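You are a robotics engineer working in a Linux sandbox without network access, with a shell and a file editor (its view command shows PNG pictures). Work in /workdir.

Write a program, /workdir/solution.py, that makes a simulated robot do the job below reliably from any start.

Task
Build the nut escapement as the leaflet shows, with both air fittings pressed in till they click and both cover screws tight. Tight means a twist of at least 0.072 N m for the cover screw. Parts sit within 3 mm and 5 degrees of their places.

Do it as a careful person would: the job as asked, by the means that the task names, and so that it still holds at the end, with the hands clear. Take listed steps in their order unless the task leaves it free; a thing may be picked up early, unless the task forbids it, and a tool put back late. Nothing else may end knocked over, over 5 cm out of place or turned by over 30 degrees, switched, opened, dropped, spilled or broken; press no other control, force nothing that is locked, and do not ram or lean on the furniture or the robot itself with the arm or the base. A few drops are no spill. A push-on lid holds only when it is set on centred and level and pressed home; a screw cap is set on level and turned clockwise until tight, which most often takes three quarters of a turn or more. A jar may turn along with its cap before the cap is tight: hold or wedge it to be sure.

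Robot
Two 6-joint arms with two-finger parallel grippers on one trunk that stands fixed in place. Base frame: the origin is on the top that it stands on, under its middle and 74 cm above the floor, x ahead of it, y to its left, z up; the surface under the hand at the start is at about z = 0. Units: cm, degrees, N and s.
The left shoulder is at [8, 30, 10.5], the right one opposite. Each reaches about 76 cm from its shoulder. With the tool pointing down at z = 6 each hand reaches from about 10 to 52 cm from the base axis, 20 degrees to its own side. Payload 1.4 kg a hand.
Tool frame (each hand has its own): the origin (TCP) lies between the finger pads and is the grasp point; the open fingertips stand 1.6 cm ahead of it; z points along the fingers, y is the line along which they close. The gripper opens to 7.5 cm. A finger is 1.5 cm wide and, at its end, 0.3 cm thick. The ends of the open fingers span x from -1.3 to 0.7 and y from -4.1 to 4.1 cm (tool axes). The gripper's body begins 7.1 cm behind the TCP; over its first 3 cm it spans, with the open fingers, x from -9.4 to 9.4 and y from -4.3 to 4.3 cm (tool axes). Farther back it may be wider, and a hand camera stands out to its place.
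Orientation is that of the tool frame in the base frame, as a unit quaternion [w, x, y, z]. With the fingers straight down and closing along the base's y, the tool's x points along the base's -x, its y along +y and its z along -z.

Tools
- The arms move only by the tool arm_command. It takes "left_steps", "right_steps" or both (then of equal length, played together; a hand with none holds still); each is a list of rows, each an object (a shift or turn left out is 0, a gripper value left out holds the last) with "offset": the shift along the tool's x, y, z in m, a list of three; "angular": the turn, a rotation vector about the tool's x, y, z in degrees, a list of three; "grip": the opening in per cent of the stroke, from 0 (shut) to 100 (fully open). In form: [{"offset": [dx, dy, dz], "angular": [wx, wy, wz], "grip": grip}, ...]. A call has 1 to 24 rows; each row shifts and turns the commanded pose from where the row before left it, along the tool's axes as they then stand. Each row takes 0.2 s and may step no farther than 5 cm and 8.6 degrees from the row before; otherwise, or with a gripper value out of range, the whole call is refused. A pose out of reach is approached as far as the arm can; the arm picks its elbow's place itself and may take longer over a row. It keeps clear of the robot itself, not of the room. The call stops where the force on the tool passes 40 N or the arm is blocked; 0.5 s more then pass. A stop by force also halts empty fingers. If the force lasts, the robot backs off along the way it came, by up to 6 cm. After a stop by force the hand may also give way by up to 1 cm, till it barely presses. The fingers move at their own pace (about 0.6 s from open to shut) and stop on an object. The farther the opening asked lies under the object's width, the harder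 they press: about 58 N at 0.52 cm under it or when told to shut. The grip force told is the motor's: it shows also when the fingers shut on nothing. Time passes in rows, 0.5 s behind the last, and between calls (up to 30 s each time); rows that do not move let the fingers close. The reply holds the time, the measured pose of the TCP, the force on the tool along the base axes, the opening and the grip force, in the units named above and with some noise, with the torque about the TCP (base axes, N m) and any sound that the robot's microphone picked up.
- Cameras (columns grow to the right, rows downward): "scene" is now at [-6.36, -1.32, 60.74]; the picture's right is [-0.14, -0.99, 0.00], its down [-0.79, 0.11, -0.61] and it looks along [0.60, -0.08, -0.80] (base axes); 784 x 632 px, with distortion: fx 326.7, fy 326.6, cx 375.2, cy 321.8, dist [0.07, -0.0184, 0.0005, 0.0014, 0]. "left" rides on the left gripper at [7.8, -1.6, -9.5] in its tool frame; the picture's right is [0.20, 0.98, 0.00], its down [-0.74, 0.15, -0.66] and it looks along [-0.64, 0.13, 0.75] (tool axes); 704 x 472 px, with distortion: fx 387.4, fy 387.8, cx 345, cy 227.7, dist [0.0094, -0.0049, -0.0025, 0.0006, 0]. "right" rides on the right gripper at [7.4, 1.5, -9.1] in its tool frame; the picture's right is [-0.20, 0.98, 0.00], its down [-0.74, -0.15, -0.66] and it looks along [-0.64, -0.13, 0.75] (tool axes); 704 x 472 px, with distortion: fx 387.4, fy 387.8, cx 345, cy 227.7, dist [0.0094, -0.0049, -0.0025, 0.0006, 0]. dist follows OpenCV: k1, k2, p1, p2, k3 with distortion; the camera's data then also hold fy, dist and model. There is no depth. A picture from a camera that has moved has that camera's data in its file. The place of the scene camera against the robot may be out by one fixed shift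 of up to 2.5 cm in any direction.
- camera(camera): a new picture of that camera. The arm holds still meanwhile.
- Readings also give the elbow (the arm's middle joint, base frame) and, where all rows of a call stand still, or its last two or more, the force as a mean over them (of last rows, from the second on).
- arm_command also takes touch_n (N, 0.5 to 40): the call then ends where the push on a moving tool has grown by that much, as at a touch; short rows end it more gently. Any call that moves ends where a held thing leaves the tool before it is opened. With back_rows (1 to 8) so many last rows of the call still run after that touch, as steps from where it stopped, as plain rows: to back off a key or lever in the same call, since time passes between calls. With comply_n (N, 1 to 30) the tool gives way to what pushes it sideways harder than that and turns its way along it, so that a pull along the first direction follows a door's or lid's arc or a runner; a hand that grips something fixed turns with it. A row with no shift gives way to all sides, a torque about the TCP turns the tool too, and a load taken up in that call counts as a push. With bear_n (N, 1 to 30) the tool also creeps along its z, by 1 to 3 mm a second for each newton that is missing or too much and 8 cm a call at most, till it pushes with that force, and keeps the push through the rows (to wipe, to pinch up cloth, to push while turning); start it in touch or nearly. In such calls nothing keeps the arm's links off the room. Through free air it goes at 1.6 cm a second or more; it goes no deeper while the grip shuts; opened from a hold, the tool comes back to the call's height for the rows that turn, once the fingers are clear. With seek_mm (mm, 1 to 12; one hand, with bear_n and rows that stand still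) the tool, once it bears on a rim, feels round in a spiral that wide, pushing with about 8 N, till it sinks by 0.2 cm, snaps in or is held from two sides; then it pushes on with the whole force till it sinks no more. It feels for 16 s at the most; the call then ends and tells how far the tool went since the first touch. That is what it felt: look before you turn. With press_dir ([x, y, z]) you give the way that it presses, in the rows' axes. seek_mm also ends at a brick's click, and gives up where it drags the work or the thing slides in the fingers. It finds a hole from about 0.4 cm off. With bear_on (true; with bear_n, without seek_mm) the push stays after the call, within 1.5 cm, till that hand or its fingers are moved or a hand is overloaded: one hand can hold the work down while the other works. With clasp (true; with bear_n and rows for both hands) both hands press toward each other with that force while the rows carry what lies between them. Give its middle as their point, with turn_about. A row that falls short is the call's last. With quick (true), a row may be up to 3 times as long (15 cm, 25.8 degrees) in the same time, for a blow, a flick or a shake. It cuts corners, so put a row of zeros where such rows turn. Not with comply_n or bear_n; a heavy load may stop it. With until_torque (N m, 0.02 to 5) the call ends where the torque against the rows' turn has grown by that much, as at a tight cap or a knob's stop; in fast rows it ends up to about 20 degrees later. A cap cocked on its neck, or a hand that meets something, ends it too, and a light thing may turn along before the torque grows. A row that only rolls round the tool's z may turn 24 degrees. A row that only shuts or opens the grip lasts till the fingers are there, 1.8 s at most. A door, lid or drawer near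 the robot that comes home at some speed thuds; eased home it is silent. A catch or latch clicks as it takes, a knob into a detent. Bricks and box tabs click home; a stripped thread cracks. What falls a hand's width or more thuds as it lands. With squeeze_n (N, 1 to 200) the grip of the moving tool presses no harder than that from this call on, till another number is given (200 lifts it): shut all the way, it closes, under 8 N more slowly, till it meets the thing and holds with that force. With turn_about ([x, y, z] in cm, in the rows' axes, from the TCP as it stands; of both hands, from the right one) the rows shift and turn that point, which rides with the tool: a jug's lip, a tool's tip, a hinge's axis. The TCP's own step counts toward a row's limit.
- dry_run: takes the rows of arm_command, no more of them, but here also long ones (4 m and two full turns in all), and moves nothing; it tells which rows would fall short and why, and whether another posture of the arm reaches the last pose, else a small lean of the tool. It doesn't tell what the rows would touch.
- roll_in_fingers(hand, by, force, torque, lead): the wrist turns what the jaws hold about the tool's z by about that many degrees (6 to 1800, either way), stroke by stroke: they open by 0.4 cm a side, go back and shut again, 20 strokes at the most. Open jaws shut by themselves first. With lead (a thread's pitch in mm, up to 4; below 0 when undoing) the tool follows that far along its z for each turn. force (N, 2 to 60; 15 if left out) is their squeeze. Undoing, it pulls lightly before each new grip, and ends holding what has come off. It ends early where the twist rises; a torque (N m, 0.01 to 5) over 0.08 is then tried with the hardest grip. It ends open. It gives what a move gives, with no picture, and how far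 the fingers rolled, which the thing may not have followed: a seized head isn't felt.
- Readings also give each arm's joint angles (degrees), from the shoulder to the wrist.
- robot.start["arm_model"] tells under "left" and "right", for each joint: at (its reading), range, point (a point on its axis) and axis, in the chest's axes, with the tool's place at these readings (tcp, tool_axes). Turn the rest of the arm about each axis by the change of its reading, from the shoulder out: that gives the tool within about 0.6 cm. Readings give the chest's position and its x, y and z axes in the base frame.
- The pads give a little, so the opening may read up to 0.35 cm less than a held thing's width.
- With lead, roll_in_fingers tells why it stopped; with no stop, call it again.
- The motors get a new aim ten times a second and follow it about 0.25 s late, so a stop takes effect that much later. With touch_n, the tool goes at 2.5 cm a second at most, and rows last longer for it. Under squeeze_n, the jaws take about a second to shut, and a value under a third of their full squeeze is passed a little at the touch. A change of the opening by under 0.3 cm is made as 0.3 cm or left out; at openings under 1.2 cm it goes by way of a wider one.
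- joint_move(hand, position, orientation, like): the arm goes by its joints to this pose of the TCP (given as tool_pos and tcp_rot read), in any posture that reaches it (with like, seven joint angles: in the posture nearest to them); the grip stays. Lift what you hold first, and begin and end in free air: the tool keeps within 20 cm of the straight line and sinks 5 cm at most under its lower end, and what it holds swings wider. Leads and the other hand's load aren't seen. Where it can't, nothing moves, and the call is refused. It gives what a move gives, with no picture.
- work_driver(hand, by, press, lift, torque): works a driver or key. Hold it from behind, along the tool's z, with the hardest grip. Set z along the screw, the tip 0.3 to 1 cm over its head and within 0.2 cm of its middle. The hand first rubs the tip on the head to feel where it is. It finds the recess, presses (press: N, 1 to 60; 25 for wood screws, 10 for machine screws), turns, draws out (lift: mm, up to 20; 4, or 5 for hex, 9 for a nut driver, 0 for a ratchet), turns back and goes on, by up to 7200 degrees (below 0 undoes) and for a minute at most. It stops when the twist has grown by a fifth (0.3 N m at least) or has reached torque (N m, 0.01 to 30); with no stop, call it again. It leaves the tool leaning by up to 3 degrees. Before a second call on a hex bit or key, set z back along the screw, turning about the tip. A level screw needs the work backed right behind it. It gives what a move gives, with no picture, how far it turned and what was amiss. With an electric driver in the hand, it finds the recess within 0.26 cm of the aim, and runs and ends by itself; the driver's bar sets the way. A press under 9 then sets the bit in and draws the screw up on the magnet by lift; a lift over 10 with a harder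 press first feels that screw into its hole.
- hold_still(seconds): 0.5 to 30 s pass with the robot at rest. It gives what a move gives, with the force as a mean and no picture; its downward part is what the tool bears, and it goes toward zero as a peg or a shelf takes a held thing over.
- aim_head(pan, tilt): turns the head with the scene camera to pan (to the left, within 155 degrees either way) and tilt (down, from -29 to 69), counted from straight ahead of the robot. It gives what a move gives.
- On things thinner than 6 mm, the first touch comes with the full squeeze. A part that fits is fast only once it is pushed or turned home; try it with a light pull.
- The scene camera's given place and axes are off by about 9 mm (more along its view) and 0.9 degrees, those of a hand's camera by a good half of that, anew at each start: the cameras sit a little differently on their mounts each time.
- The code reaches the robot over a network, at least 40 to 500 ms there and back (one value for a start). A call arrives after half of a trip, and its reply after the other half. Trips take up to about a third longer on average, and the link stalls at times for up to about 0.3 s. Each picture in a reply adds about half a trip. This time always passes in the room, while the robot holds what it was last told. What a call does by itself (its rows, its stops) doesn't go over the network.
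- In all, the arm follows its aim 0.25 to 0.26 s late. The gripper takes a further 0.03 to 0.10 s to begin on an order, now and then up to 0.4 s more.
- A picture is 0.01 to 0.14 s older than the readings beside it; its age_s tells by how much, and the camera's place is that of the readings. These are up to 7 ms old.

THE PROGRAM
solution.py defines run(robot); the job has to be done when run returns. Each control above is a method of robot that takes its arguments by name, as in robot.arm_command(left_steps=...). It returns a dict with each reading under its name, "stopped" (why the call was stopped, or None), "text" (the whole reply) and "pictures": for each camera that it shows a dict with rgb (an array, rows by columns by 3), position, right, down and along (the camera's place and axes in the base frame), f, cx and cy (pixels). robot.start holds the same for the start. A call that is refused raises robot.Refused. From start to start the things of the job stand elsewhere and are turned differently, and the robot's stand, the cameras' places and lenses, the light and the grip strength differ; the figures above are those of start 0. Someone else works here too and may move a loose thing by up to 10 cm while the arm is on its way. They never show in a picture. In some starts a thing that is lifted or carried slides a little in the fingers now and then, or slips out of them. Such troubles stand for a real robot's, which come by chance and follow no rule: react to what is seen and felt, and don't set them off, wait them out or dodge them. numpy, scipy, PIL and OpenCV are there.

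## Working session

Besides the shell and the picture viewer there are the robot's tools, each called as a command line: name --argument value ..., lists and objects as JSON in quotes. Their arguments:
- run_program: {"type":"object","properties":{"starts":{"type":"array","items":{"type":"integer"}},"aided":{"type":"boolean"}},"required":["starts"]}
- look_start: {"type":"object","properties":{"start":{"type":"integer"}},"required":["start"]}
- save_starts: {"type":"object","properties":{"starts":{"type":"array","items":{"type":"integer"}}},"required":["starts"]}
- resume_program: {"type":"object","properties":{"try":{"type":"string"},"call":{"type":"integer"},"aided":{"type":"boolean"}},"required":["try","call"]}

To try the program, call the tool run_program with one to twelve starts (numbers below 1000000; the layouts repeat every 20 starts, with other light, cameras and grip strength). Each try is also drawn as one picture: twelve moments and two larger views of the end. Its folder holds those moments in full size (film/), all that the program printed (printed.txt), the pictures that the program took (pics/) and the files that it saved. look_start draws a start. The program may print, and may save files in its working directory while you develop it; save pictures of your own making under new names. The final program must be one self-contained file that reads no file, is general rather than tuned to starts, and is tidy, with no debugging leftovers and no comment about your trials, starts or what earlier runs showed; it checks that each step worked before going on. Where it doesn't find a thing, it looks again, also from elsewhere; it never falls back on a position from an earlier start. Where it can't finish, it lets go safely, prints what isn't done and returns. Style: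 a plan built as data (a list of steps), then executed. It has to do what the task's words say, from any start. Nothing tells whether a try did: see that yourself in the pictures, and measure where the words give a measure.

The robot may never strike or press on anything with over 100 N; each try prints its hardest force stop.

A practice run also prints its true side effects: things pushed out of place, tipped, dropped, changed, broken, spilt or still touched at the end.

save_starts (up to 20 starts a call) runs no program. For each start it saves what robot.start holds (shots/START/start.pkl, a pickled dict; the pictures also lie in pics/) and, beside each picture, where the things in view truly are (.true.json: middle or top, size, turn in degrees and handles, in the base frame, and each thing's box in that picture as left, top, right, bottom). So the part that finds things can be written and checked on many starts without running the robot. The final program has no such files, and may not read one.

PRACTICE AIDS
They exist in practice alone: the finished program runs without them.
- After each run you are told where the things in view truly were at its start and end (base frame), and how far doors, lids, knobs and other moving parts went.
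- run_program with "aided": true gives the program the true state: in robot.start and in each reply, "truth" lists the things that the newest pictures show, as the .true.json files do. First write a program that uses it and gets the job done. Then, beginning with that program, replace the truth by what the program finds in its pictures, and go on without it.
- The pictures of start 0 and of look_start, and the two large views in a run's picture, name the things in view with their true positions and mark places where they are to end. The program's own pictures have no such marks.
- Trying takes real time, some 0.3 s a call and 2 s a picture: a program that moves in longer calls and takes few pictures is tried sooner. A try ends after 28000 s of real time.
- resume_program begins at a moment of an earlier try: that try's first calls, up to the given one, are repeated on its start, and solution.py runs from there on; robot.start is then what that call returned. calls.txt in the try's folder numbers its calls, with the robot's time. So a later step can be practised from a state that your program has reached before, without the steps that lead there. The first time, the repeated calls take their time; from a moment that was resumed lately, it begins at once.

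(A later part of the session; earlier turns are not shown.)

```bash
cd /workdir/dev; cat g_work.py
```

```text
from f_plan import *


# ---------------------------------------------------------------------------
# Looking, picking up and putting down
# ---------------------------------------------------------------------------

class Held:
    """A thing in the fingers; 'pose' is told in the tool frame."""

    FIRM = spread_of(0.08, 0.03, 0.06, 0.5, 1.5, 0.5)
    SLID = spread_of(0.5, 0.04, 0.4, 0.8, 10.0, 0.8)

    def __init__(self, thing, grip, held_pose):
        self.thing, self.grip, self.pose, self.settled, self.origin = thing, grip, held_pose, held_pose, thing.pose

    def grasp(self, arm):
        return Grasp(arm, self.grip, inverse(self.pose))

    def measure(self, shot):
        view, back = View(shot.picture, self.thing.shape, shot.screens[:1]), inverse(shot.arm.camera)
        from_pads = shift(*-PAD) @ self.settled
        rolling = spread_of(0, 0, 0, 0, 0, 8.0 * (self.thing.period <= 60))
        match = best_fit([view], back @ self.settled, carried(self.FIRM, from_pads) + rolling)
        if match.support < 0.88:
            slid = best_fit([view], back @ self.settled, carried(self.SLID, from_pads) + rolling, 10)
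            if slid.support > max(match.support + 0.04 + 5 / max(slid.count, 1), 0.6):
                match, self.settled = slid, shot.arm.camera @ slid.seen
        self.pose = shot.arm.camera @ match.seen
        shot.screens[1] = (self.thing.shape, match.seen)
        return view, match


class Worker:
    def __init__(self, robot):
        self.robot, self.world = robot, World(robot)
        self.planner, self.arms, self.trying = Planner(self.world), self.world.arms, []

    def begin(self):
        self.planner.failed, self.trying = [], []
        for arm in self.arms:
            arm.heard = ""

    def heard(self, sound):
        return any(sound in arm.heard for arm in self.arms)

    def holder(self):
        return next((arm for arm in self.arms if arm.held), None)

    def look(self, arm=None):
        name = arm.side if arm else "scene"
        picture = self.robot.camera(camera=name)["pictures"][name]
        if arm:
            arm.read_picture(picture)
        return Shot(picture, self.world.mats[name], self.world.errors, self.arms, arm)

    def insist(self, arm, done):
        if arm.held and arm.opening < arm.held.grip.width - 0.55:
            raise Setback(f"the {arm.held.thing.name} slipped out of the fingers")
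        if not done:
            raise Setback(f"the {arm.side} arm was stopped")

    def rise(self, arm, opening=None):
        """Lifts the hand straight up till it is over all things."""
        room, here = Room(self.world, arm), arm.true_pose()
        height = room.height - apply(here, room.outline())[:, 2].min()
        if height > 0.5:
            self.insist(arm, arm.glide(raised(here, min(height, 3.0)), 1.0))
            if height > 3.5:
                self.insist(arm, arm.travel([room.hover(arm.true_pose())], opening))

    def go(self, arm, links, opening=None):
        """Takes the hand over all things to a hovering pose, with the other arm out of the way."""
        for each in sorted(self.arms, key=lambda each: each is arm):
            goal = links if each is arm else PARKED * (each.outward, 1, 1, 1, 1, 1)
            if np.abs(each.links() - goal).max() > 3.0:
                self.rise(each)
                way = Room(self.world, each).way(each.links(), goal)
                self.insist(each, each.travel(way, opening if each is arm else None))

    def descend(self, arm, goal, opening=None):
        """Takes the hovering hand over a pose in free air, and then down to it."""
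        offset = (arm.true_pose() - goal)[:3, 3]
        if norm(offset[:2]) > 2.5 and offset[2] > 1.5:
            self.insist(arm, arm.glide(raised(goal, offset[2] - 1.0)))
        self.insist(arm, arm.glide(goal, opening=opening))

    def park(self):
        self.go(self.arms[0], PARKED)

    def look_at(self, point, distance, arms=None, roll=0.0, slant=0.0):
        """A picture of that point by the arm that has the best view of it, or None."""
        options = [(*Room(self.world, arm).viewpoint(point, distance, roll, slant), arm) for arm in arms or self.arms]
        links, _, arm = min(options, key=lambda option: option[1])
        if links is None:
            return None
        self.go(arm, links, STROKE)
        if arm.opening < STROKE - 0.2:
            arm.grip(STROKE)
        return self.look(arm)

    # -- Getting to know the robot and the table ------------------------------

    def calibrate_camera(self, arm):
        """Finds where the hand's camera truly sits from how it sees the fingers."""
        views, expected = [], inverse(arm.camera)
        poses = [(0, 5, 95, 60, 0, 0), PARKED, (30, 0, 100, 55, 0, 40), PARKED]
        for links, opening in zip(poses, (STROKE, 2.5, 5.0, 1.5)):
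            self.insist(arm, arm.travel([np.multiply(links, (arm.outward, 1, 1, 1, 1, 1))], opening))
            views.append(View(self.look(arm).picture, fingers_shape(round(arm.opening, 2))))
            if links is PARKED:
                match = best_fit(views, expected, carried(spread_of(0.35, 0.35, 0.9, 0.6, 0.6, 0.6), expected), 12)
                if match.support > 0.75:
                    break
        if match.support < 0.55:
            raise Setback(f"the {arm.side} camera doesn't show the fingers")
        arm.camera = inverse(match.seen)

    def scene_shots(self):
        """Pictures of the table with the arms out of the way: as the head stands, then turned aside."""
        self.park()
        for pan in (None, 30.0, -30.0):
            if pan is not None:
                self.robot.aim_head(pan=pan, tilt=55.0)
            shot = self.look()
            self.world.map_table(shot)
            yield shot

    def find_base(self):
        world = self.world
        world.base.pose = None
        for shot in self.scene_shots():
            sighting = world.search(shot, world.base, world.on_table, [UPRIGHT])
            if sighting and sighting.score > 0.8:
                world.anchor_base(sighting)
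                leaflet = world.things["leaflet"]
                world.find(shot, [leaflet])
                for arm, (roll, slant) in itertools.product(self.arms, ((-70, 0), (0, 60), (70, 0))):
                    near = self.look_at(world.base.middle, 23.0, [arm], roll, slant)
                    if near:
                        world.locate_base(near)
                leaflet.pose = None
                return shot
        raise Setback("the base is nowhere to be seen")

    def survey(self, step):
        for arm in self.arms:
            self.calibrate_camera(arm)
        self.world.find(self.find_base(), self.world.missing())
        self.sweep([thing for thing in self.world.missing() if thing.name != "leaflet"], 4)

    def sweep(self, wanted, most):
        """Takes the hands' cameras to the least known parts of the table till the wanted things have turned up."""
        for point in self.world.blank_spots()[:most]:
            if all(thing.pose is not None for thing in wanted):
                break
            shot = self.look_at(point, 28.0)
            if shot:
                self.world.review(shot, wanted[0] if len(wanted) == 1 else None)

    def look_for(self, thing, spot, roll):
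        shot = self.look_at(spot, 23.0, roll=roll, slant=20.0 * bool(roll))
        if shot:
            self.world.review(shot, thing)

    def find(self, thing):
        """Makes sure that the thing's place is known."""
        world = self.world
        for roll in VIEW_ROLLS:
            if thing.pose is None and thing.last_spot is not None:
                self.look_for(thing, thing.last_spot, roll)
        if thing.pose is None:
            for other in world.known(world.base):
                other.pose = other.pose if other.confirmed or other.fitted else None
            for shot in self.scene_shots():
                world.find(shot, world.missing(), thing)
                if thing.pose is not None:
                    break
        self.sweep([thing], 12)
        if thing.pose is None:
            raise Setback(f"the {thing.name} is nowhere to be seen")

    # -- Picking up -----------------------------------------------------------

    def take(self, thing, seats, rise):
        """Looks at the thing from close by and picks it up. Returns the spot for it on the table, if it needs one."""
        grasp, rolls = None, list(VIEW_ROLLS)
        for _ in range(9):
            self.find(thing)
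            planned = grasp
            grasp, spot, final = self.planner.next_move(thing, seats, rise)
            if grasp is None and not rolls:
                raise Setback(f"no grasp fits the {thing.name} where it lies")
            if grasp is None:
                self.look_for(thing, thing.middle, rolls.pop(0))
                continue
            arm, goal = grasp.arm, thing.guess() @ grasp.tool
            hover, self.trying = Room(self.world, arm).hover(goal), [(arm, arm.links_for(goal))]
            in_view = planned and thing.confirmed and planned.arm is arm and np.abs(hover - arm.links())[:5].max() < 15
            self.go(arm, hover, STROKE)
            if not in_view:
                self.world.review(self.look(arm), thing)
            elif arm.meets_robot(goal):
                self.planner.failed += 3 * self.trying
            else:
                self.close_on(thing, grasp)
                return None if final else spot
        raise Setback(f"the {thing.name} doesn't stay put")

    def close_on(self, thing, grasp):
        arm, world = grasp.arm, self.world
        goal = thing.guess() @ grasp.tool
        opening = min(grasp.grip.width + PICK_GAP, STROKE)
        if Room(world, arm).ease(goal, opening)[0] < 1.0:
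            opening = grasp.grip.width + RELEASE_GAP
        above = thing.top + 0.8 - apply(goal, TIP_CORNERS)[:, 2].min()
        self.descend(arm, raised(goal, above), min(opening + 1.5, STROKE))
        world.check(self.look(arm), thing)
        if thing.pose is None or norm(thing.pose[:3, 3] - (goal @ inverse(grasp.tool))[:3, 3]) > 1.0:
            raise Setback(f"the {thing.name} has moved")
        placed = thing.nearest_turn(goal @ inverse(grasp.tool))
        goal = placed @ grasp.tool
        self.insist(arm, arm.glide(raised(goal, above - 0.4), opening=opening))
        arm.trim(raised(goal, above - 0.4), PAD, np.array([0.1, 0.1, 0.3, 1.5, 1.5, 1.5]), 3)
        self.insist(arm, arm.glide(raised(goal, 0.05), 0.6))
        arm.trim(goal, PAD, np.array([0.08, 0.08, 0.06, 1.2, 1.2, 1.2]), 4)
        before = inverse(arm.true_pose()) @ placed
        arm.grip(0.0)
        arm.grip(0.0)
        if not -0.5 < arm.opening - grasp.grip.width < 0.25:
            raise Setback(f"the fingers missed the {thing.name}")
        point, axis = apply(before, grasp.grip.point), before[:3, :3] @ grasp.grip.axis
        squared = shift(point[0], 0, point[2]) @ pose(matrix=swing(axis, np.sign(axis[1]) * Y)) @ shift(*-point) @ before
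        arm.held = Held(thing, grasp.grip, squared @ grasp.grip.settling)
        thing.forget()
        arm.change_load()

    # -- Putting down ---------------------------------------------------------

    def carry(self, arm, placed):
        """Brings the held thing to that pose, which is in free air."""
        goal = placed @ inverse(arm.held.pose)
        self.rise(arm)
        self.go(arm, Room(self.world, arm).hover(goal))
        self.descend(arm, goal)

    def let_go(self, arm):
        held = arm.held
        held.thing.pose, held.thing.stance = arm.true_pose() @ held.pose, None
        arm.held = None
        arm.grip(min(held.grip.width + RELEASE_GAP, STROKE))
        arm.change_load()
        self.rise(arm)

    def set_down(self, arm, spot):
        thing = arm.held.thing
        self.carry(arm, raised(spot, 1.5))
        shot = self.look(arm)
        arm.held.measure(shot)
        goal = spot @ inverse(arm.held.pose)
        self.insist(arm, arm.glide(raised(goal, 0.3), 0.7))
        self.insist(arm, arm.glide(raised(goal, -0.2), 0.3, free=False))
        self.let_go(arm)
        thing.pose, thing.stance, thing.confirmed = spot, None, False

    def fetch(self, step):
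        """Picks the thing up, by way of the table if need be, in a grasp that can take it to its seat."""
        thing, arm = self.world.things[step.thing], self.holder()
        if arm:
            spot = self.planner.better_hold(arm, *self.goal(step))
            if spot is None:
                return arm
            self.set_down(arm, spot)
        for _ in range(4):
            spot = self.take(thing, *self.goal(step))
            if spot is None:
                return self.holder()
            self.set_down(self.holder(), spot)
        raise Setback(f"no grasp takes the {thing.name} to its seat")

    def goal(self, step):
        """The poses in which the thing is let go, and how far above them it has to be held first."""
        return raised(self.seats(step), step.drop), step.entry - step.drop + 0.8

    def seats(self, step):
        """The poses in which the thing is in its place."""
        world, period = self.world, self.world.things[step.thing].period
        host = world.base.pose @ world.things[step.host].on_base if step.host else world.base.pose
        return np.array([host @ flat(*step.seat, yaw) for yaw in range(0, 360, period if period > 60 else 15)])

    def sight_seat(self, arm, step, index):
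        """Measures the held thing and its seat in one picture."""
        shot = self.look(arm)
        arm.held.measure(shot)
        if not self.world.locate_base(shot):
            raise Setback("the base isn't where it was")
        if step.host:
            self.world.locate_fitted(shot, self.world.things[step.host])
        return self.seats(step)[index]

    def height_over(self, arm, seat):
        return (arm.true_pose() @ arm.held.pose)[2, 3] - seat[2, 3]

    def enter(self, arm, step):
        """Starts the held thing onto its pins or into its hole. Returns its seat."""
        held, seats = arm.held, self.seats(step)
        grasp = held.grasp(arm)
        index = self.planner.seat_cost(Room(self.world, arm), held.thing, grasp, *self.goal(step))[1]
        seat = seats[index]
        self.trying = [(arm, arm.links_for(raised(seat, step.drop) @ grasp.tool))]
        across = unit((seat @ grasp.tool)[:3, 1] * (1, 1, 0))
        along = np.cross(across, Z) * (1 if (seat @ grasp.tool)[:3, 2] @ np.cross(across, Z) > 0 else -1)
        leaning = rotation(np.cross(Z, along) * step.lean)

        def placed(height, aside, tipped=leaning):
            return pose(seat[:3, 3] + aside + (step.entry + height) * Z, tipped @ seat[:3, :3])

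        self.carry(arm, placed(1.0, 0.0))
        tolerance = np.array([step.slack, step.slack, 0.12, 0.8, 0.8, math.degrees(step.slack / held.thing.shape.radius) + 0.1])
        for attempt, offset in enumerate(PECKS):
            aside = 2 * step.slack * np.array(offset) @ (along, across) + self.world.base.pose[:3, :3] @ step.aside
            for look in range(3 if attempt % 4 == 0 else 1):
                if attempt % 4 == 0:
                    seat = self.sight_seat(arm, step, index)
                meeting = arm.links_for(placed(0.01 * step.lean - 0.05, aside - 0.015 * step.lean * along) @ inverse(held.pose))
                point = held.pose[:3, 3]
                sinking = -np.eye(6)[1] / joint_effects(arm.shoulder, meeting, apply(tool_pose(arm.shoulder, meeting), point))[2, 1]
                ready = arm.true_pose(meeting - 0.35 * sinking)
                far = norm(arm.miss(ready, point)[:3])
                if far > 0.4:
                    self.insist(arm, arm.glide(raised(ready, 0.08), 0.5))
                arm.trim(ready, point, tolerance, 6)
                self.insist(arm, True)
                if look and far < 0.2:
                    break
            start = arm.links()
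            self.insist(arm, arm.follow([start + sinking * drop for drop in np.linspace(0.15, 0.9, 5)], rest=2)[0])
            if step.lean:
                self.insist(arm, arm.glide(placed(-0.5, aside + 0.25 * along) @ inverse(held.pose), 0.1, free=False))
                self.insist(arm, arm.glide(placed(-0.9, aside, np.eye(3)) @ inverse(held.pose), 0.5, free=False))
            if self.height_over(arm, seat) < step.entry - (0.45 if step.lean else 0.3):
                return seat
            self.insist(arm, arm.follow([arm.links() - 0.5 * sinking] * bool(step.lean) + [start], rest=2)[0])
        raise Setback(f"the {step.thing} doesn't go in")

    def lower(self, arm, seat):
        """Takes the held thing down to its seat bit by bit, rocking it where it binds. Tells whether it got there."""
        goal, pushes = seat @ inverse(arm.held.pose), [0.25, 0.25, 0.5, 0.5, 0.9, 1.4]
        for _ in range(16):
            target = max(self.height_over(arm, seat) - 0.8, -0.12)
            self.insist(arm, arm.glide(raised(goal, target), 0.35, free=False))
            height = self.height_over(arm, seat)
            if height < 0.15 or not pushes:
                break
            if height > target + 0.27:
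                middle = arm.links_near(raised(goal, height - pushes.pop(0)))
                rocking = [middle + (0, 0, 0, 1.2 * math.cos(angle), 1.2 * math.sin(angle), 0) for angle in np.arange(12) * np.pi / 3]
                self.insist(arm, arm.follow(rocking + [middle])[0])
        return height < 0.15

    def confirm(self, arm, step):
        """Lets go and looks whether the thing sits in its place."""
        thing = arm.held.thing
        self.let_go(arm)
        arm.grip(STROKE)
        shot = self.look(arm)
        self.world.locate_base(shot)
        if not self.world.sits(shot, thing, self.seats(step)):
            raise Setback(f"the {step.thing} doesn't sit in its place")

    def seated(self, step):
        """Looks whether a thing that was lost or let go near its seat has ended in it."""
        thing, seats = self.world.things[step.thing], self.seats(step)
        spot = thing.last_spot if thing.pose is None else thing.middle
        shot = spot is not None and norm((spot - seats[0, :3, 3])[:2]) < 5 and self.look_at(seats[0, :3, 3], 18.0)
        return bool(shot) and self.world.locate_base(shot) and self.world.sits(shot, thing, seats)

    # -- The steps --------------------------------------------------------------

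    def put_on(self, step):
        if self.world.things[step.thing].fitted:
            return
        arm = self.fetch(step)
        self.lower(arm, self.enter(arm, step))
        self.confirm(arm, step)

    def slide_in(self, step):
        """Lowers the thing along the side of its channel, well off the stop, and then slides it up against that."""
        if self.world.things[step.thing].fitted:
            return
        arm = self.fetch(step)
        seat = self.enter(arm, step)
        axes = self.world.base.pose[:3, :3]
        self.lower(arm, shift(*axes @ (0.2, 0.4, 0)) @ seat)
        self.insist(arm, arm.glide(shift(*axes @ (0.05, -0.4, 0.03)) @ seat @ inverse(arm.held.pose), 0.15, free=False))
        self.confirm(arm, step)

    def press_in(self, step):
        """Stands a fitting in its hole, grips it anew from above and presses till it clicks."""
        thing, spent = self.world.things[step.thing], []
        if not thing.fitted and not self.heard("snap"):
            arm = self.fetch(step)
            self.enter(arm, step)
            self.confirm(arm, step)
        while not self.heard("snap"):
            grasp = len(spent) < 3 and self.planner.from_above(thing, round_grips(1.9, 1.15), spent)
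            if not grasp:
                raise Setback(f"the {thing.name} doesn't click")
            arm, goal = grasp.arm, thing.pose @ grasp.tool
            self.trying = [(arm, arm.links_for(goal))]
            self.go(arm, Room(self.world, arm).hover(goal))
            self.close_on(thing, grasp)
            spent.append(arm.true_pose()[:3, 1])
            self.press(arm)
            self.confirm(arm, step)
        if not thing.fitted:
            self.world.fix(thing, self.seats(step)[0])

    def press(self, arm):
        """Presses the held thing straight down, harder and harder, till it clicks."""
        start, give = arm.links(), arm.give(arm.held.pose[:3, 3], -Z)
        for low, high in itertools.pairwise((0, 8, 14, 18, 22, 26, 31)):
            self.insist(arm, arm.follow([start + force * give for force in np.linspace(low, high, 4)[1:]], rest=2)[0])
            if self.heard("snap"):
                break
        self.insist(arm, arm.follow([start + force * give for force in np.linspace(high, 2.0, 5)[1:]])[0])

    def screw_in(self, step):
        """Stands a screw in its hole and turns it with the fingertips till it is down and they feel it tight."""
        world, thing = self.world, self.world.things[step.thing]
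        if not thing.fitted:
            arm = self.fetch(step)
            self.lower(arm, raised(self.enter(arm, step), step.drop))
            self.confirm(arm, step)
        arm, yaws = self.planner.stroke(thing, self.seats(step)[0, :3, 3] + (SHANK - THREAD) * Z)
        if arm is None:
            raise Setback(f"there is no room to turn the {thing.name}")

        def circle(height):
            return circling(self.seats(step)[0, :3, 3] + (SHANK - THREAD + height) * Z, yaws)

        self.go(arm, Room(world, arm).hover(circle(0.0)[0]), STROKE)
        self.insist(arm, arm.glide(circle(3.0)[0]))
        world.check(self.look(arm), thing)
        idle = self.twist(arm, circle(3.0))
        world.check(self.look(arm), thing)
        self.insist(arm, arm.follow(arm.links_for(circle(3.0))[::-1], TURNING_GAP)[0])
        depth, twists, sure = 0.12, [], False
        for stroke in range(MOST_STROKES):
            left = thing.pose[2, 3] - self.seats(step)[0, 2, 3] + THREAD
            if not sure or left < 0.05 or stroke % 4 == 0:
                self.insist(arm, arm.glide(circle(left + 0.5)[0], 0.7))
                world.locate_base(self.look(arm))
            arm.trim(circle(left + 0.35)[0], PAD, np.array([0.12, 0.12, 0.15, 1.5, 1.5, 5.0]), 3)
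            self.insist(arm, arm.glide(circle(left - depth)[0], 0.25, free=False))
            arm.grip(0.0)
            twist = self.twist(arm, circle(max(left - depth, -0.08))) - idle if arm.opening > 0.55 else 0.0
            sure = arm.opening > 0.55
            log("stroke", stroke, "left %.2f depth %.2f twist %.3f idle %.3f" % (left, depth, twist, idle), sure, arm.opening, DBG["screw"](arm, thing))
            if sure:
                thing.sink(world.base, min(left, PITCH * (yaws[0] - yaws[-1]) / 360))
            if sure and left < 0.01:
                twists.append(twist)
            depth = min(depth + 0.07 * (not sure or left < 0.01 and twist < FIRM_TWIST), 0.45)
            arm.grip(TURNING_GAP)
            if sum(each > FIRM_TWIST for each in twists) >= 2:
                break
            back = arm.links_for(circle(left + 0.35))
            self.insist(arm, arm.follow(back[int(np.abs(back - arm.links())[:, 5].argmin())::-1])[0])
        self.rise(arm)
        arm.grip(STROKE)
        shot = self.look(arm)
        world.locate_base(shot)
        if max(twists, default=0.0) < TIGHT + 0.015 or not world.shows(shot, thing, raised(self.seats(step)[0], -THREAD))[0]:
            raise Setback(f"the {thing.name} isn't tight")

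    def twist(self, arm, tools):
        """Turns the hand through these poses and tells the mean torque against that, in N m."""
        torques = []
        for part in np.array_split(arm.links_for(tools[1:]), 3):
            if not arm.follow(part)[0]:
                return 0.0
            torques.append(arm.reply[arm.side + "_moment"][2])
        return float(np.mean(torques))

    def withdraw(self):
        """Takes note of what the fingers have lost, and gets the hands clear of the work."""
        for arm in self.arms:
            if arm.held and arm.opening < arm.held.grip.width - 0.55:
                arm.held.thing.last_spot = arm.true_pose()[:3, 3] * (1, 1, 0)
                arm.held = None
                arm.change_load()
            if not arm.held:
                arm.grip(min(arm.opening + 0.8, STROKE))
            self.rise(arm)

    def recover(self, step):
        """Makes ready for another attempt, which is to go about it another way if there is one."""
        self.planner.failed += self.trying
        self.trying, arm = [], self.holder()
        if arm and self.heard("snap"):
            self.let_go(arm)
        self.withdraw()
        if step.seat and not self.holder() and not self.world.things[step.thing].fitted:
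            self.seated(step)

    def finish(self):
        """Puts back what is still held and parks the arms."""
        try:
            if self.holder():
                self.withdraw()
            if self.holder():
                self.set_down(self.holder(), self.holder().held.origin)
            self.park()
        except Setback as setback:
            print(f"The hands aren't clear: {setback}.")


VIEW_ROLLS = (0, 70, -70)
SHANK, THREAD, PITCH = 3.5, 0.45, 0.08
TIGHT, FIRM_TWIST, MOST_STROKES = 0.072, 0.115, 26
PECKS = [(0, 0), (0, 0), (1, 0), (-1, 0), (0, 0), (0, 1), (0, -1), (2, 0), (-2, 0), (1, 1), (-1, -1), (1, -1), (-1, 1)]
```

```bash
cd /workdir/dev; cat h_run.py x_debug.py; cat st.py t41.py lf.sh mo.py truth.py; cat fake.py
```

```text
from g_work import *


# ---------------------------------------------------------------------------
# The plan
# ---------------------------------------------------------------------------

class Step:
    """'seat' is the thing's place on its host (the base, if none is named), and 'entry' how far above that it first
    meets pins or a hole. 'slack' is how exactly it is to be aimed, and 'aside' how far off the seat."""

    def __init__(self, skill, thing, seat=None, entry=0.0, slack=0.0, host=None, aside=(0, 0, 0), lean=0.0, drop=0.0):
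        self.skill, self.thing, self.seat, self.entry, self.slack = skill, thing, seat, entry, slack
        self.host, self.aside, self.lean, self.drop = host, np.array(aside, float), lean, drop


PLAN = [Step(Worker.survey, "base"),
        Step(Worker.put_on, "plate", (-2.75, -3.25, 1.8), 2.5, 0.05),
        Step(Worker.put_on, "first rail", (-2.75, -4.9, 2.6), 1.7, 0.05),
        Step(Worker.put_on, "second rail", (-2.75, -1.6, 2.6), 1.7, 0.05),
        Step(Worker.put_on, "guide", (6.8, -2.45, 1.8), 1.4, 0.05),
        Step(Worker.slide_in, "shuttle", (4.5, -2.0, 1.8), 1.8, 0.035, aside=(0.04, 0.3, 0)),
        Step(Worker.put_on, "cylinder", (4.5, 4.75, 1.8), 1.2, 0.05),
        Step(Worker.press_in, "first fitting", (0, -1.3, 2.0), 0.8, 0.06, host="cylinder", lean=11.0),
        Step(Worker.press_in, "second fitting", (0, 1.3, 2.0), 0.8, 0.06, host="cylinder", lean=11.0),
        Step(Worker.put_on, "cover", (-2.75, -3.25, 3.6), 0.85, 0.05, aside=(-0.06, 0, 0)),
        Step(Worker.screw_in, "first screw", (0, -1.65, -2.25), 3.05, 0.035, host="cover", drop=0.5),
        Step(Worker.screw_in, "second screw", (0, 1.65, -2.25), 3.05, 0.035, host="cover", drop=0.5),
        Step(Worker.put_on, "sensor", (2.6, 0, 0.1), 1.7, 0.035, host="cover")]
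ATTEMPTS = 5


def carry_out(worker, step):
    worker.begin()
    for attempt in range(ATTEMPTS):
        try:
            if attempt:
                worker.recover(step)
            step.skill(worker, step)
            return True
        except Setback as setback:
            print(f"Setback: {setback}.")
    return False


def run(robot):
    worker = Worker(robot)
    left = list(itertools.dropwhile(lambda step: carry_out(worker, step), PLAN))
    worker.finish()
    print("Not done: " + ", ".join(step.thing for step in left) + "." if left else "The escapement is built.")
import pickle,time,traceback,warnings
np.set_printoptions(suppress=True,linewidth=220,precision=2)
LOG=open('log.txt','w');DBG={'n':0,'items':[],'shot':None,'w':None}
def log(*a):
    w=DBG['w'];t=max(x.reply['time'] for x in w.arms) if w else 0
    print('%6.1f #%d'%(t,DBG['n']),*a,file=LOG,flush=True)
def _flush():
    sh=DBG['shot']
    if sh is None: return
    im=cv2.resize(sh.picture.rgb[:,:,::-1],None,fx=2,fy=2,interpolation=cv2.INTER_CUBIC)
    for k,(view,T) in enumerate(DBG['items']):
        for u in view.edges(T)[2]:
            c=(u+.5)*2-.5;cv2.circle(im,(int(c[0]*16),int(c[1]*16)),12,[(0,255,0),(255,0,255),(0,255,255),(255,255,0)][k%4],-1,cv2.LINE_AA,4)
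    if sh.arm: im=cv2.rotate(im,cv2.ROTATE_180)
    cv2.putText(im,str(DBG['n']),(5,28),0,1,(0,255,255),2);cv2.imwrite('o%03d.jpg'%DBG['n'],im,[1,88]);DBG['items']=[];DBG['shot']=None
def wrapm(cls,name,before=None,after=None):
    f=getattr(cls,name)
    def g(self,*a,**k):
        if before: before(self,*a,**k)
        r=f(self,*a,**k)
        if after: after(r,self,*a,**k)
        return r
    setattr(cls,name,g)
def _state(w):
    return dict(values=w.errors.values.copy(),spread=w.errors.spread.copy(),anchor=w.base_anchor,mats=w.mats,bare=w.bare.copy(),
        things={n:(t.pose,t.stance,t.on_base,t.confirmed,t.last_spot) for n,t in w.things.items()},
        arms=[(a.joints.copy(),a.play,a.opening,a.camera,a.held and (a.held.thing.name,a.held.pose,a.held.settled,a.held.grip.__dict__),a.shoulder) for a in w.arms])
def _look(r,self,arm=None):
    _flush();DBG['n']+=1;DBG['shot']=r;p=r.picture
    d=dict(rgb=cv2.imencode('.png',p.rgb)[1],f=p.focal[0],fy=p.focal[1],cx=p.centre[0],cy=p.centre[1],dist=p.lens,position=r.stated[:3,3],right=r.stated[:3,0],down=r.stated[:3,1],along=r.stated[:3,2])
    pickle.dump(dict(pic=d,cam=arm.side if arm else 'scene',state=_state(self.world)),open('s%03d.pkl'%DBG['n'],'wb'))
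wrapm(Worker,'look',after=_look)
def fs(s): return 'sup %.2f in %.2f out %.2f vis %.2f'%(s.match.support,s.inner,s.outer,s.match.in_sight)
def _acc(r,self,th,s):
    if s.shot is DBG['shot']: DBG['items'].append((s.view,s.match.seen))
    log('  seen',th.name,th.middle,'yaw %.0f tilt %.0f'%(yaw_of(th.pose),tilt_of(th.pose)),fs(s),'loose'*(s.stance is None))
wrapm(World,'accept',after=_acc)
def _base(r,self,s):
    DBG['items'].append((s.view,s.match.seen));log('  base',s.change,fs(s),'n',s.match.count,'sd',np.sqrt(np.diag(s.match.spread))[:3].round(3).tolist())
wrapm(World,'take_base',after=_base)
wrapm(Thing,'forget',before=lambda self:traceback.extract_stack()[-3].name in('sits','close_on') or log('  forget',self.name))
def _screw(arm,thing):
    c=thing.middle;t=sorted([t for t in arm.reply.get('truth') or () if t['name']=='cover screw'],key=lambda t:norm(c-t['centre']))[:1]
    return [(t['centre'][2],t['yaw']) for t in t]
DBG['screw']=_screw
wrapm(World,'shows',after=lambda r,self,shot,th,seat:th in self.screws and log('  shows',r[0],r[1] is not None and twist_of(inverse(seat)@r[1])))
def tru(th,P,w):
    key=th.name.split()[-1];T=[t for t in DBG.get('truth') or () if t['name'].split()[-1]==key]
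    if not T: return ''
    c=apply(P,th.shape.middle);t=min(T,key=lambda t:norm(c-t['centre']));b=w.base.pose
    k=[t for t in DBG['truth0'] if t['name']=='escapement base'];bt=flat(*(k[0]['centre'][:2] if k else b[:2,3]),yaw=k[0]['yaw'] if k else -90)
    return 'true err %s tilt %.1f/%d'%((apply(inverse(b),c)-apply(inverse(bt),t['centre'])).round(2),tilt_of(P),t['tilt'])
def _meas(r,self,shot):
    DBG['items'].append((r[0],r[1].seen));o=self.__dict__.setdefault('_first',self.settled);c=shift(*-PAD)
    log('  held',self.thing.name,twist_of(c@self.pose@inverse(c@o)),'sup %.2f n %d'%(r[1].support,r[1].count),'open',shot.arm.opening,tru(self.thing,shot.arm.true_pose()@self.pose,DBG['w']))
wrapm(Held,'measure',after=_meas)
def _sits(r,self,shot,th,seats):
    if th.pose is None: return log('SITS',th.name,r)
    T=inverse(shot.camera())@th.pose;v=self.view(shot,th,th.pose);DBG['items'].append((v,T));seat=max(seats,key=lambda e:np.trace(e[:3,:3].T@th.pose[:3,:3]))
    log('SITS',th.name,r,twist_of(inverse(seat)@th.pose),'sup %.2f'%fit([v],T,T,FIXED*.01,1).support)
wrapm(World,'sits',after=_sits)
def _fitted(r,self,shot,th):
    DBG['items'].append((self.view(shot,th,th.pose),inverse(shot.camera())@th.pose));log('  host',th.name,twist_of(th.on_base))
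wrapm(World,'locate_fitted',after=_fitted)
def _call(r,self,control,**k):
    DBG['calls']=DBG.get('calls',0)+1
    DBG.setdefault('moves',[]).append((self.side,r['time'],self.aim.copy(),self.joints.copy(),self.held and self.held.thing.name,len(k.get(self.side+'_steps',())),self.force,self.opening))
    extra=[l for l in r['text'].split('\n') if l and not l.startswith(('left','right','chest','head pan','time','stopped','stops so'))]
    if r['stopped'] or control not in('arm_command','joint_move') or extra: log('  CALL',control,r['stopped'],'|',extra)
wrapm(Arm,'call',after=_call)
wrapm(Arm,'trim',before=lambda self,*a:DBG.update(c0=DBG.get('calls',0)),after=lambda r,self,g,p,t,n=5:log('  trim',bool(r),DBG['calls']-DBG['c0'],self.miss(g,p),*(('bias',self.lag[:,0],'fr',self.lag[:,1]) if not r else ())))
wrapm(Worker,'height_over',after=lambda r,self,arm,seat:DBG.get('hc')!=DBG['calls'] and not DBG.update(hc=DBG['calls']) and log('  height %.2f'%r,'off',twist_of(inverse(seat)@arm.true_pose()@arm.held.pose),'lag',arm.aim-arm.joints,'F',arm.force))
def _nm(r,self,th,*a): log('  plan',th.name,r[0] and (r[0].arm.side,r[0].grip.point,'tilt %.0f'%tilt_of(th.pose@r[0].tool@turn(X,180)),r[0].arm.links_for(th.pose@r[0].tool).round()),r[2],None if r[2] else r[1][:3,3])
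wrapm(Planner,'next_move',after=_nm)
for _n in('put_on','slide_in','close_on','set_down','enter','let_go','recover','sweep','press_in','screw_in'):
    if hasattr(Worker,_n): wrapm(Worker,_n,before=lambda self,*a,_n=_n,**k:log(_n.upper()))
wrapm(Worker,'close_on',after=lambda r,self,th,g:log('  closed',g.arm.opening,g.grip.width))
wrapm(Worker,'__init__',after=lambda r,self,robot:DBG.update(w=self.world))
wrapm(Setback,'__init__',before=lambda self,m:log('SETBACK',m))
_run=run
def run(robot):
    t0=time.process_time();cam=robot.camera;DBG['truth0']=list(robot.start.get('truth') or ())
    def camera(**k):
        r=cam(**k);DBG['truth']=r.get('truth');DBG['truth0']+=[t for t in r.get('truth') or () if t['name']=='escapement base'];return r
    robot.camera=camera
    try: _run(robot)
    except Exception: log(traceback.format_exc());print(traceback.format_exc()[-600:])
    pickle.dump(DBG.get('moves'),open('moves.pkl','wb'));_flush();w=DBG['w'];print('fitted',sum(t.fitted for t in w.things.values()),'pics',DBG['n'],'cpu %.0f'%(time.process_time()-t0))
from dbg import *
from h_run import *
class Rob:
    def __init__(s,start): s.start=start
_start=pickle.load(open('/workdir/shots/0/start.pkl','rb'))
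def state(run,n):
    """worker, shot as they were just after look n"""
    d=pickle.load(open(glob.glob(f'/workdir/runs/{run}*')[0]+f'/s{n:03d}.pkl','rb'));s=d['state']
    k=Worker(Rob(_start));w=k.world
    w.errors.values,w.errors.spread,w.base_anchor,w.mats,w.bare=s['values'],s['spread'],s['anchor'],s['mats'],s['bare']
    for n_,(p,st,ob,c,ls) in s['things'].items():
        t=w.things[n_];t.pose,t.stance,t.on_base,t.confirmed,t.last_spot=p,st,ob,c,ls
    for a,(q,pl,op,cam,h,sh) in zip(w.arms,s['arms']):
        a.joints,a.play,a.opening,a.camera,a.shoulder=q,pl,op,cam,sh;a.aim=q.copy();a.reading=tool_pose(sh,q)
        if h:
            g=Grip((0,0,0),X,1);g.__dict__.update(h[3]);a.held=Held(w.things[h[0]],g,h[1]);a.held.settled=h[2]
    pic=dict(d['pic']);pic['rgb']=cv2.imdecode(pic['rgb'],1)
    arm={'left':w.arms[0],'right':w.arms[1]}.get(d['cam'])
    return k,Shot(pic,w.mats[d['cam']],w.errors,w.arms,arm)
from st import *
ims=[]
for n in (18,19,20,21):
    k,sh=state('021_start41',n);w=k.world;th=w.things['plate'];th.forget();t0=time.time()
    w.find(sh,[th],th)
    if th.pose is None: print(n,'none');continue
    T=inverse(sh.camera())@th.pose;v=w.view(sh,th,th.pose)
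    print(n,th.middle,yaw_of(th.pose),tilt_of(th.pose),fit([v],T,T,FIXED*.01,1).support,'%.1fs'%(time.time()-t0))
    ims.append(overlay([(v,T)],1))
    t0=time.time();g=k.planner.next_move(th,k.seats(PLAN[0]),3.3);print(g[0] and (g[0].arm.side,g[0].grip.point,g[0].cost),g[2],'%.1fs'%(time.time()-t0))
mont(ims,2,'/workdir/tmp/a.png',1)
#!/bin/sh
# lf.sh run pattern t0 t1
grep -E "$2|SETBACK|CALL" /workdir/runs/$1*/log.txt | awk -v a=${3:-0} -v b=${4:-99999} '$1>=a && $1<=b' | sed 's/  */ /g; s/array//g; s/\[ /[/g; s/ \]/]/g; s/first /1/; s/second /2/; s/[()]//g; s/\.,/,/g; s/,//g' | cut -c1-${5:-150}
import sys,glob,cv2
from mont import mont
run=glob.glob(f'/workdir/runs/{sys.argv[1]}*')[0];ims=[]
for n in sys.argv[2].split(','):
    im=cv2.imread(f'{run}/o{int(n):03d}.jpg')
    if len(sys.argv)>5:
        x0,y0,x1,y1=map(int,sys.argv[5].split(','));im=im[y0:y1,x0:x1].copy();cv2.putText(im,n,(5,28),0,1,(0,255,255),2)
    ims.append(im)
mont(ims,int(sys.argv[3]),'/workdir/tmp/a.png',float(sys.argv[4]))
import json,glob,pickle,numpy as np
def things(s):
    out={}
    for cam in('scene','left','right'):
        for t in json.load(open(f'/workdir/shots/{s}/pics/000_{cam}.true.json'))['things']: out[t['name'],tuple(t['centre'])]=t
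    return list(out.values())
# control-flow smoke test: ideal kinematic robot, vision replaced by beliefs
from t17 import *
import h_run,g_work,random
from h_run import *
class Fake:
    class Refused(Exception): pass
    def __init__(s,st):
        s.start=st;s.t=0;s.P={};s.op={'left':7.5,'right':7.5};s.width=0;s.say='';s.mz=.05;s.calls=0;s.slip=0
        for k in s.op:
            w,x,y,z=st[k+'_tcp_rot'];s.P[k]=pose(st[k+'_tool_pos'],Rotation.from_quat([x,y,z,w]).as_matrix())
        s.cam={k:inverse(s.P[k])@stated_pose(st['pictures'][k]) for k in s.op}
    def reply(s,stopped=None):
        r={'time':s.t,'stopped':stopped,'text':'x '+s.say};s.say='';s.calls+=1
        for k,o in(('left',1),('right',-1)):
            P=s.P[k];x,y,z,w=Rotation.from_matrix(P[:3,:3]).as_quat();q=joint_angles(s.sh[k],P);q[[0,4,5]]*=-o;q[4]+=90
            r.update({k+'_tool_pos':P[:3,3].tolist(),k+'_tcp_rot':[w,x,y,z],k+'_joint angles':np.insert(q,2,0),k+'_opening':s.op[k],k+'_wrist_force':[0,0,0],k+'_moment':[0,0,s.mz]})
        return r
    def arm_command(s,**a):
        for k in s.op:
            rows=a.get(k+'_steps',());assert len(rows)<=24
            for row in rows:
                assert norm(row['offset'])<=.05 and norm(row['angular'])<=8.6,row
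                s.P[k]=s.P[k]@from_twist(np.r_[np.array(row['offset'])*100,row['angular']]);s.t+=.2
                if 'grip' in row: s.op[k]=max(row['grip']*.075,s.width*(row['grip']<5))
            if rows and any(x.held and x.side==k for x in s.w.arms) and random.random()<s.slip: s.op[k]=0;return s.reply('left the tool')
        s.t+=.8;return s.reply()
    def joint_move(s,hand,position,orientation):
        w,x,y,z=orientation;s.P[hand]=pose(position,Rotation.from_quat([x,y,z,w]).as_matrix());return s.reply()
    def dry_run(s,**a): return {'text':'every row is in reach'}
    def aim_head(s,**a): return s.reply()
    def camera(s,camera):
        p=dict(s.start['pictures'][camera])
        if camera!='scene':
            C=s.P[camera]@s.cam[camera];p.update(position=C[:3,3],right=C[:3,0],down=C[:3,1],along=C[:3,2])
        return {'pictures':{camera:p},'text':''}
import d_arm
d_arm.FRICTION_LAG[:]=.001;d_arm.AZIMUTH_PLAY=0.
def go(lay,slip=0):
    R=Fake(pickle.load(open(f'/workdir/shots/{lay}/start.pkl','rb')));R.slip=slip;B=build(lay)
    for n,t in B.things.items():
        if t.pose is None and n.split()[-1] in GRIPS: t.pose,t.stance=flat(20,B.base.pose[1,3]-14)@t.stable[0],t.stable[0]
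    def survey(k,step):
        R.w=w=k.world;R.sh={a.side:a.shoulder for a in w.arms}
        for n,t in B.things.items(): w.things[n].pose,w.things[n].stance=t.pose,t.stance
        bare(w);k.park()
    PLAN[0].skill=survey
    def review(w,shot,wanted=None):
        if wanted.pose is None: wanted.pose,wanted.stance=flat(20,w.base.pose[1,3]-14,0,random.random()*360)@wanted.stable[0],wanted.stable[0]
        wanted.confirmed=True;bare(w)
    World.review=review;World.check=lambda *a:None;World.locate_base=lambda *a:True;World.locate_fitted=lambda *a:None
    World.shows=lambda w,shot,th,seat:(True,seat) if th.pose is not None else (False,None);Held.measure=lambda *a:None
    if not hasattr(Worker,'_c'): Worker._c,Worker._p,Worker._t=Worker.close_on,Worker.press,Worker.twist
    def close_on(k,th,g): R.width=g.grip.width;k._c(th,g)
    def press(k,arm): R.say='heard: snap';k._p(arm)
    def twist(k,arm,tools):
        R.width=.88;R.mz=.25 if arm.opening<1 else .05;return k._t(arm,tools)
    Worker.close_on,Worker.press,Worker.twist=close_on,press,twist
    g_work.log=lambda *a:None;g_work.DBG={'screw':lambda *a:0}
    t0=time.time();run(R);print(lay,'t',round(R.t),'calls',R.calls,'cpu %.0f'%(time.time()-t0),flush=True)
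if __name__=='__main__':
    for a in sys.argv[2:]: go(int(a),float(sys.argv[1]))
```

```bash
cd /workdir/dev; sh lf.sh 025_start50 "plan|held|height|SITS|ENTER|closed|LET_GO|RECOVER|seen plate|trim False" 0 9999 190 | head -70
```

```text
 51.7 #11 seen plate [17.38 23.18 1.58] yaw 113 tilt 0 sup 0.93 in 0.87 out 0.99 vis 1.00 
 51.7 #11 seen plate rest [21.51 24.93 0.38] yaw 113 tilt 0 sup 0.91 in 0.82 out 0.97 vis 0.48 
 105.0 #15 seen plate [17.03 23.04 1.62] yaw 113 tilt 0 sup 0.91 in 0.88 out 0.99 vis 1.00 
 105.0 #15 plan plate 'right' [-4.  0.  0.4] 'tilt 20' [73 50 53 62 -17 -36.] True None
 120.8 #16 seen plate [17.43 22.93 1.61] yaw 113 tilt 0 sup 0.95 in 0.93 out 0.98 vis 0.83 
 120.8 #16 plan plate 'left' [-4.  0.  0.4] 'tilt 10' [-48 -0 129 62 -2 24.] False [36. 41. 0.]
 134.1 #17 seen plate [17.07 23.27 1.58] yaw 113 tilt 0 sup 0.95 in 0.94 out 0.98 vis 0.37 
 134.1 #17 plan plate 'left' [-4.  0.  0.4] 'tilt 20' [-50 9 124 67 -5 21.] True None
 138.2 #18 seen plate [17.09 23.17 1.59] yaw 113 tilt 0 sup 0.95 in 0.92 out 0.98 vis 0.61 
 148.5 #18 closed 4.78 4.8
 148.5 #18 ENTER
 160.0 #19 held plate [-0.05 0.01 -0.05 0.06 -0.21 0.11] sup 0.95 n 118 open 4.78 true err [0.21 0.14 0.] tilt 8.1/9
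 170.8 #19 trim False 6 [3.96 -1.23 0.12 -2.06 -7.47 3.06] bias [0.13 0.56 -0.21 -0.12 -0.91 -2.69] fr [0.44 1.04 1.11 1.35 1.05 1.15]
 170.8 #20 held plate [-0.05 0.01 -0.05 0. -0.65 0.13] sup 0.95 n 118 open 4.78 true err [-0.02 0.21 -0.07] tilt 7.1/8
 181.5 #20 trim False 6 [3.97 -1.11 0.1 -2.12 -7.4 3.11] bias [0.43 1.14 -0.58 -2.08 -1.86 -3.59] fr [0.74 0.98 1.2 1.35 1.05 1.15]
 181.5 #21 held plate [-0.05 0.01 -0.05 -0.02 -1.03 0.18] sup 0.95 n 118 open 4.78 true err [-0.01 0.22 -0.03] tilt 7.0/8
 192.4 #21 trim False 6 [3.99 -1.07 0.11 -2. -7.87 3.1] bias [1.34 1.18 -0.66 -4.05 -3.39 -5.61] fr [0.7 1.15 1.29 1.35 1.05 1.15]
 194.5 #21 height 2.62 off [-1.03 -3.94 2.62 -8.17 1.82 -3.03] lag [2.1 3.28 -1.46 -15.06 -6.35 -8.67] F [-15.8 7.3 14.4]
 206.4 #21 trim False 6 [3.78 -1.03 0.19 -2.02 -7.35 3.09] bias [1.7 1.02 -0.71 -6.69 -5.21 -7.3] fr [0.7 1.32 1.38 1.35 1.05 1.15]
 208.5 #21 height 2.54 off [-0.96 -3.72 2.54 -7.5 1.61 -3.49] lag [2.53 3.09 -1.59 -16.97 -8.22 -9.38] F [-18.4 6.1 15.9]
 220.3 #21 trim False 6 [3.58 -1.03 0.31 -2.26 -6.18 4.04] bias [2.12 1.12 -0.72 -9.5 -6.66 -8.04] fr [0.75 1.43 1.4 1.35 1.05 1.15]
 222.5 #21 height 2.54 off [-0.85 -3.49 2.54 -6.85 1.01 -4.23] lag [2.58 3.09 -1.55 -19.06 -9.41 -10.52] F [-20.3 6.1 15.7]
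 231.8 #21 CALL arm_command stopped in row 3 left hand: the arm was blocked; the commanded pose is now the measured one | []
 231.8 #21 trim False 4 [3.61 -0.97 0.3 -1.56 -4.9 5.44] bias [2.1 0.82 -0.98 -11.64 -9.42 -8.93] fr [0.7 1.55 1.53 1.35 1. 1.1]
 234.0 #21 height 2.56 off [-0.77 -3.96 2.56 -6.03 0.58 -6.56] lag [-0.33 2.67 1.01 -1.36 -1.3 -1.15] F [-4. 5.6 12.4]
 235.7 #22 held plate [-0.01 0.03 -0.06 -0.06 -2.82 0.81] sup 0.94 n 118 open 4.78 true err [-0.11 0.32 -0.14] tilt 5.1/5
 241.5 #22 CALL arm_command stopped in row 3 left hand: the arm was blocked; the commanded pose is now the measured one | []
 241.5 #22 trim False 2 [3.88 -0.84 0.31 -1.41 -4.75 6.78] bias [2.29 0.9 -1.27 -12.94 -9.85 -9.5] fr [0.75 1.56 1.51 1.3 0.84 1.1]
 241.5 #23 held plate [0.01 0.04 -0.05 -0.22 -5.39 1.22] sup 0.94 n 118 open 4.82 true err [0.13 -0.2 0.09] tilt 5.2/6
 247.6 #23 CALL arm_command stopped in row 3 left hand: the arm was blocked; the commanded pose is now the measured one | []
 247.6 #23 trim False 2 [3.68 -0.94 0.35 -1.09 -4.32 6.35] bias [2.49 1.3 -1.76 -14.19 -9.85 -10.52] fr [0.7 1.48 1.48 1.3 0.85 1.1]
 247.6 #24 held plate [0.01 0.04 -0.05 -0.25 -7.68 0.97] sup 0.91 n 119 open 4.82 true err [0.01 0.03 0.12] tilt 4.6/6
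 253.7 #24 CALL arm_command stopped in row 3 left hand: the arm was blocked; the commanded pose is now the measured one | []
 253.7 #24 trim False 2 [3.55 -0.93 0.4 -1.38 -4.8 5.47] bias [2.55 1.38 -2.09 -15.43 -9.82 -10.87] fr [0.7 1.39 1.45 1.3 0.85 1.15]
 255.8 #24 height 1.27 off [-0.41 -3.81 1.27 -7.62 0.13 -6.17] lag [0.38 0.24 0.47 0.62 -1.97 -0.5] F [-0.5 -3.3 0.6]
 259.1 #24 height 0.00 off [-0.52 -3.2 0. -2.73 1.97 -5.11] lag [2.88 0.87 -1.13 -22.4 -10.42 -11.7] F [-16.5 4.8 16.5]
 259.1 #24 LET_GO
 265.4 #25 SITS plate False
 265.4 #25 SETBACK the plate doesn't sit in its place
 265.4 #25 RECOVER
 273.2 #26 SITS plate False
 274.8 #27 seen plate [26.41 4.54 1.86] yaw 83 tilt 1 sup 0.95 in 0.92 out 0.98 vis 0.86 
 274.8 #27 plan plate None True None
 274.8 #28 seen plate [26.35 4.56 1.81] yaw 83 tilt 1 sup 0.95 in 0.94 out 0.97 vis 0.86 
 274.8 #28 plan plate None True None
 280.5 #29 seen plate [26.41 4.63 1.72] yaw 83 tilt 0 sup 0.95 in 0.90 out 0.99 vis 0.71 
 280.5 #29 plan plate None True None
 286.5 #30 seen plate [26.29 4.64 1.74] yaw 83 tilt 0 sup 0.95 in 0.89 out 0.98 vis 0.92 
 286.5 #30 plan plate None True None
 286.5 #30 SETBACK no grasp fits the plate where it lies
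 286.5 #30 RECOVER
 292.2 #31 SITS plate False
 294.0 #32 seen plate [26.44 4.55 1.82] yaw 82 tilt 1 sup 0.94 in 0.93 out 0.98 vis 0.90 
 294.0 #32 plan plate None True None
 294.0 #33 seen plate [26.36 4.55 1.78] yaw 83 tilt 1 sup 0.95 in 0.92 out 0.98 vis 0.91 
 294.0 #33 plan plate None True None
 299.4 #34 seen plate [26.42 4.66 1.69] yaw 83 tilt 0 sup 0.95 in 0.88 out 0.99 vis 0.74 
 299.4 #34 plan plate None True None
 306.2 #35 seen plate [26.34 4.58 1.71] yaw 83 tilt 0 sup 0.95 in 0.88 out 0.98 vis 0.90 
 306.2 #35 plan plate None True None
 306.2 #35 SETBACK no grasp fits the plate where it lies
 306.2 #35 RECOVER
 312.9 #36 SITS plate False
 314.8 #37 seen plate [26.49 4.53 2.15] yaw 83 tilt 0 sup 0.96 in 0.92 out 0.98 vis 0.92 loose
 314.8 #37 plan plate 'left' [0.  0.  0.4] 'tilt 10' [-53 14 108 52 8 48.] True None
 318.5 #38 seen plate [26.54 4.43 2.09] yaw 82 tilt 1 sup 0.96 in 0.90 out 0.98 vis 0.73 loose
 318.5 #38 plan plate None True None
 322.7 #39 seen plate [26.44 4.63 2.16] yaw 83 tilt 1 sup 0.96 in 0.91 out 0.98 vis 0.88 loose
 322.7 #39 plan plate 'left' [0.  0.  0.4] 'tilt 10' [-52 14 108 53 8 48.] True None
 325.7 #40 seen plate [26.43 4.4 1.72] yaw 82 tilt 1 sup 0.90 in 0.94 out 0.98 vis 0.74 
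```

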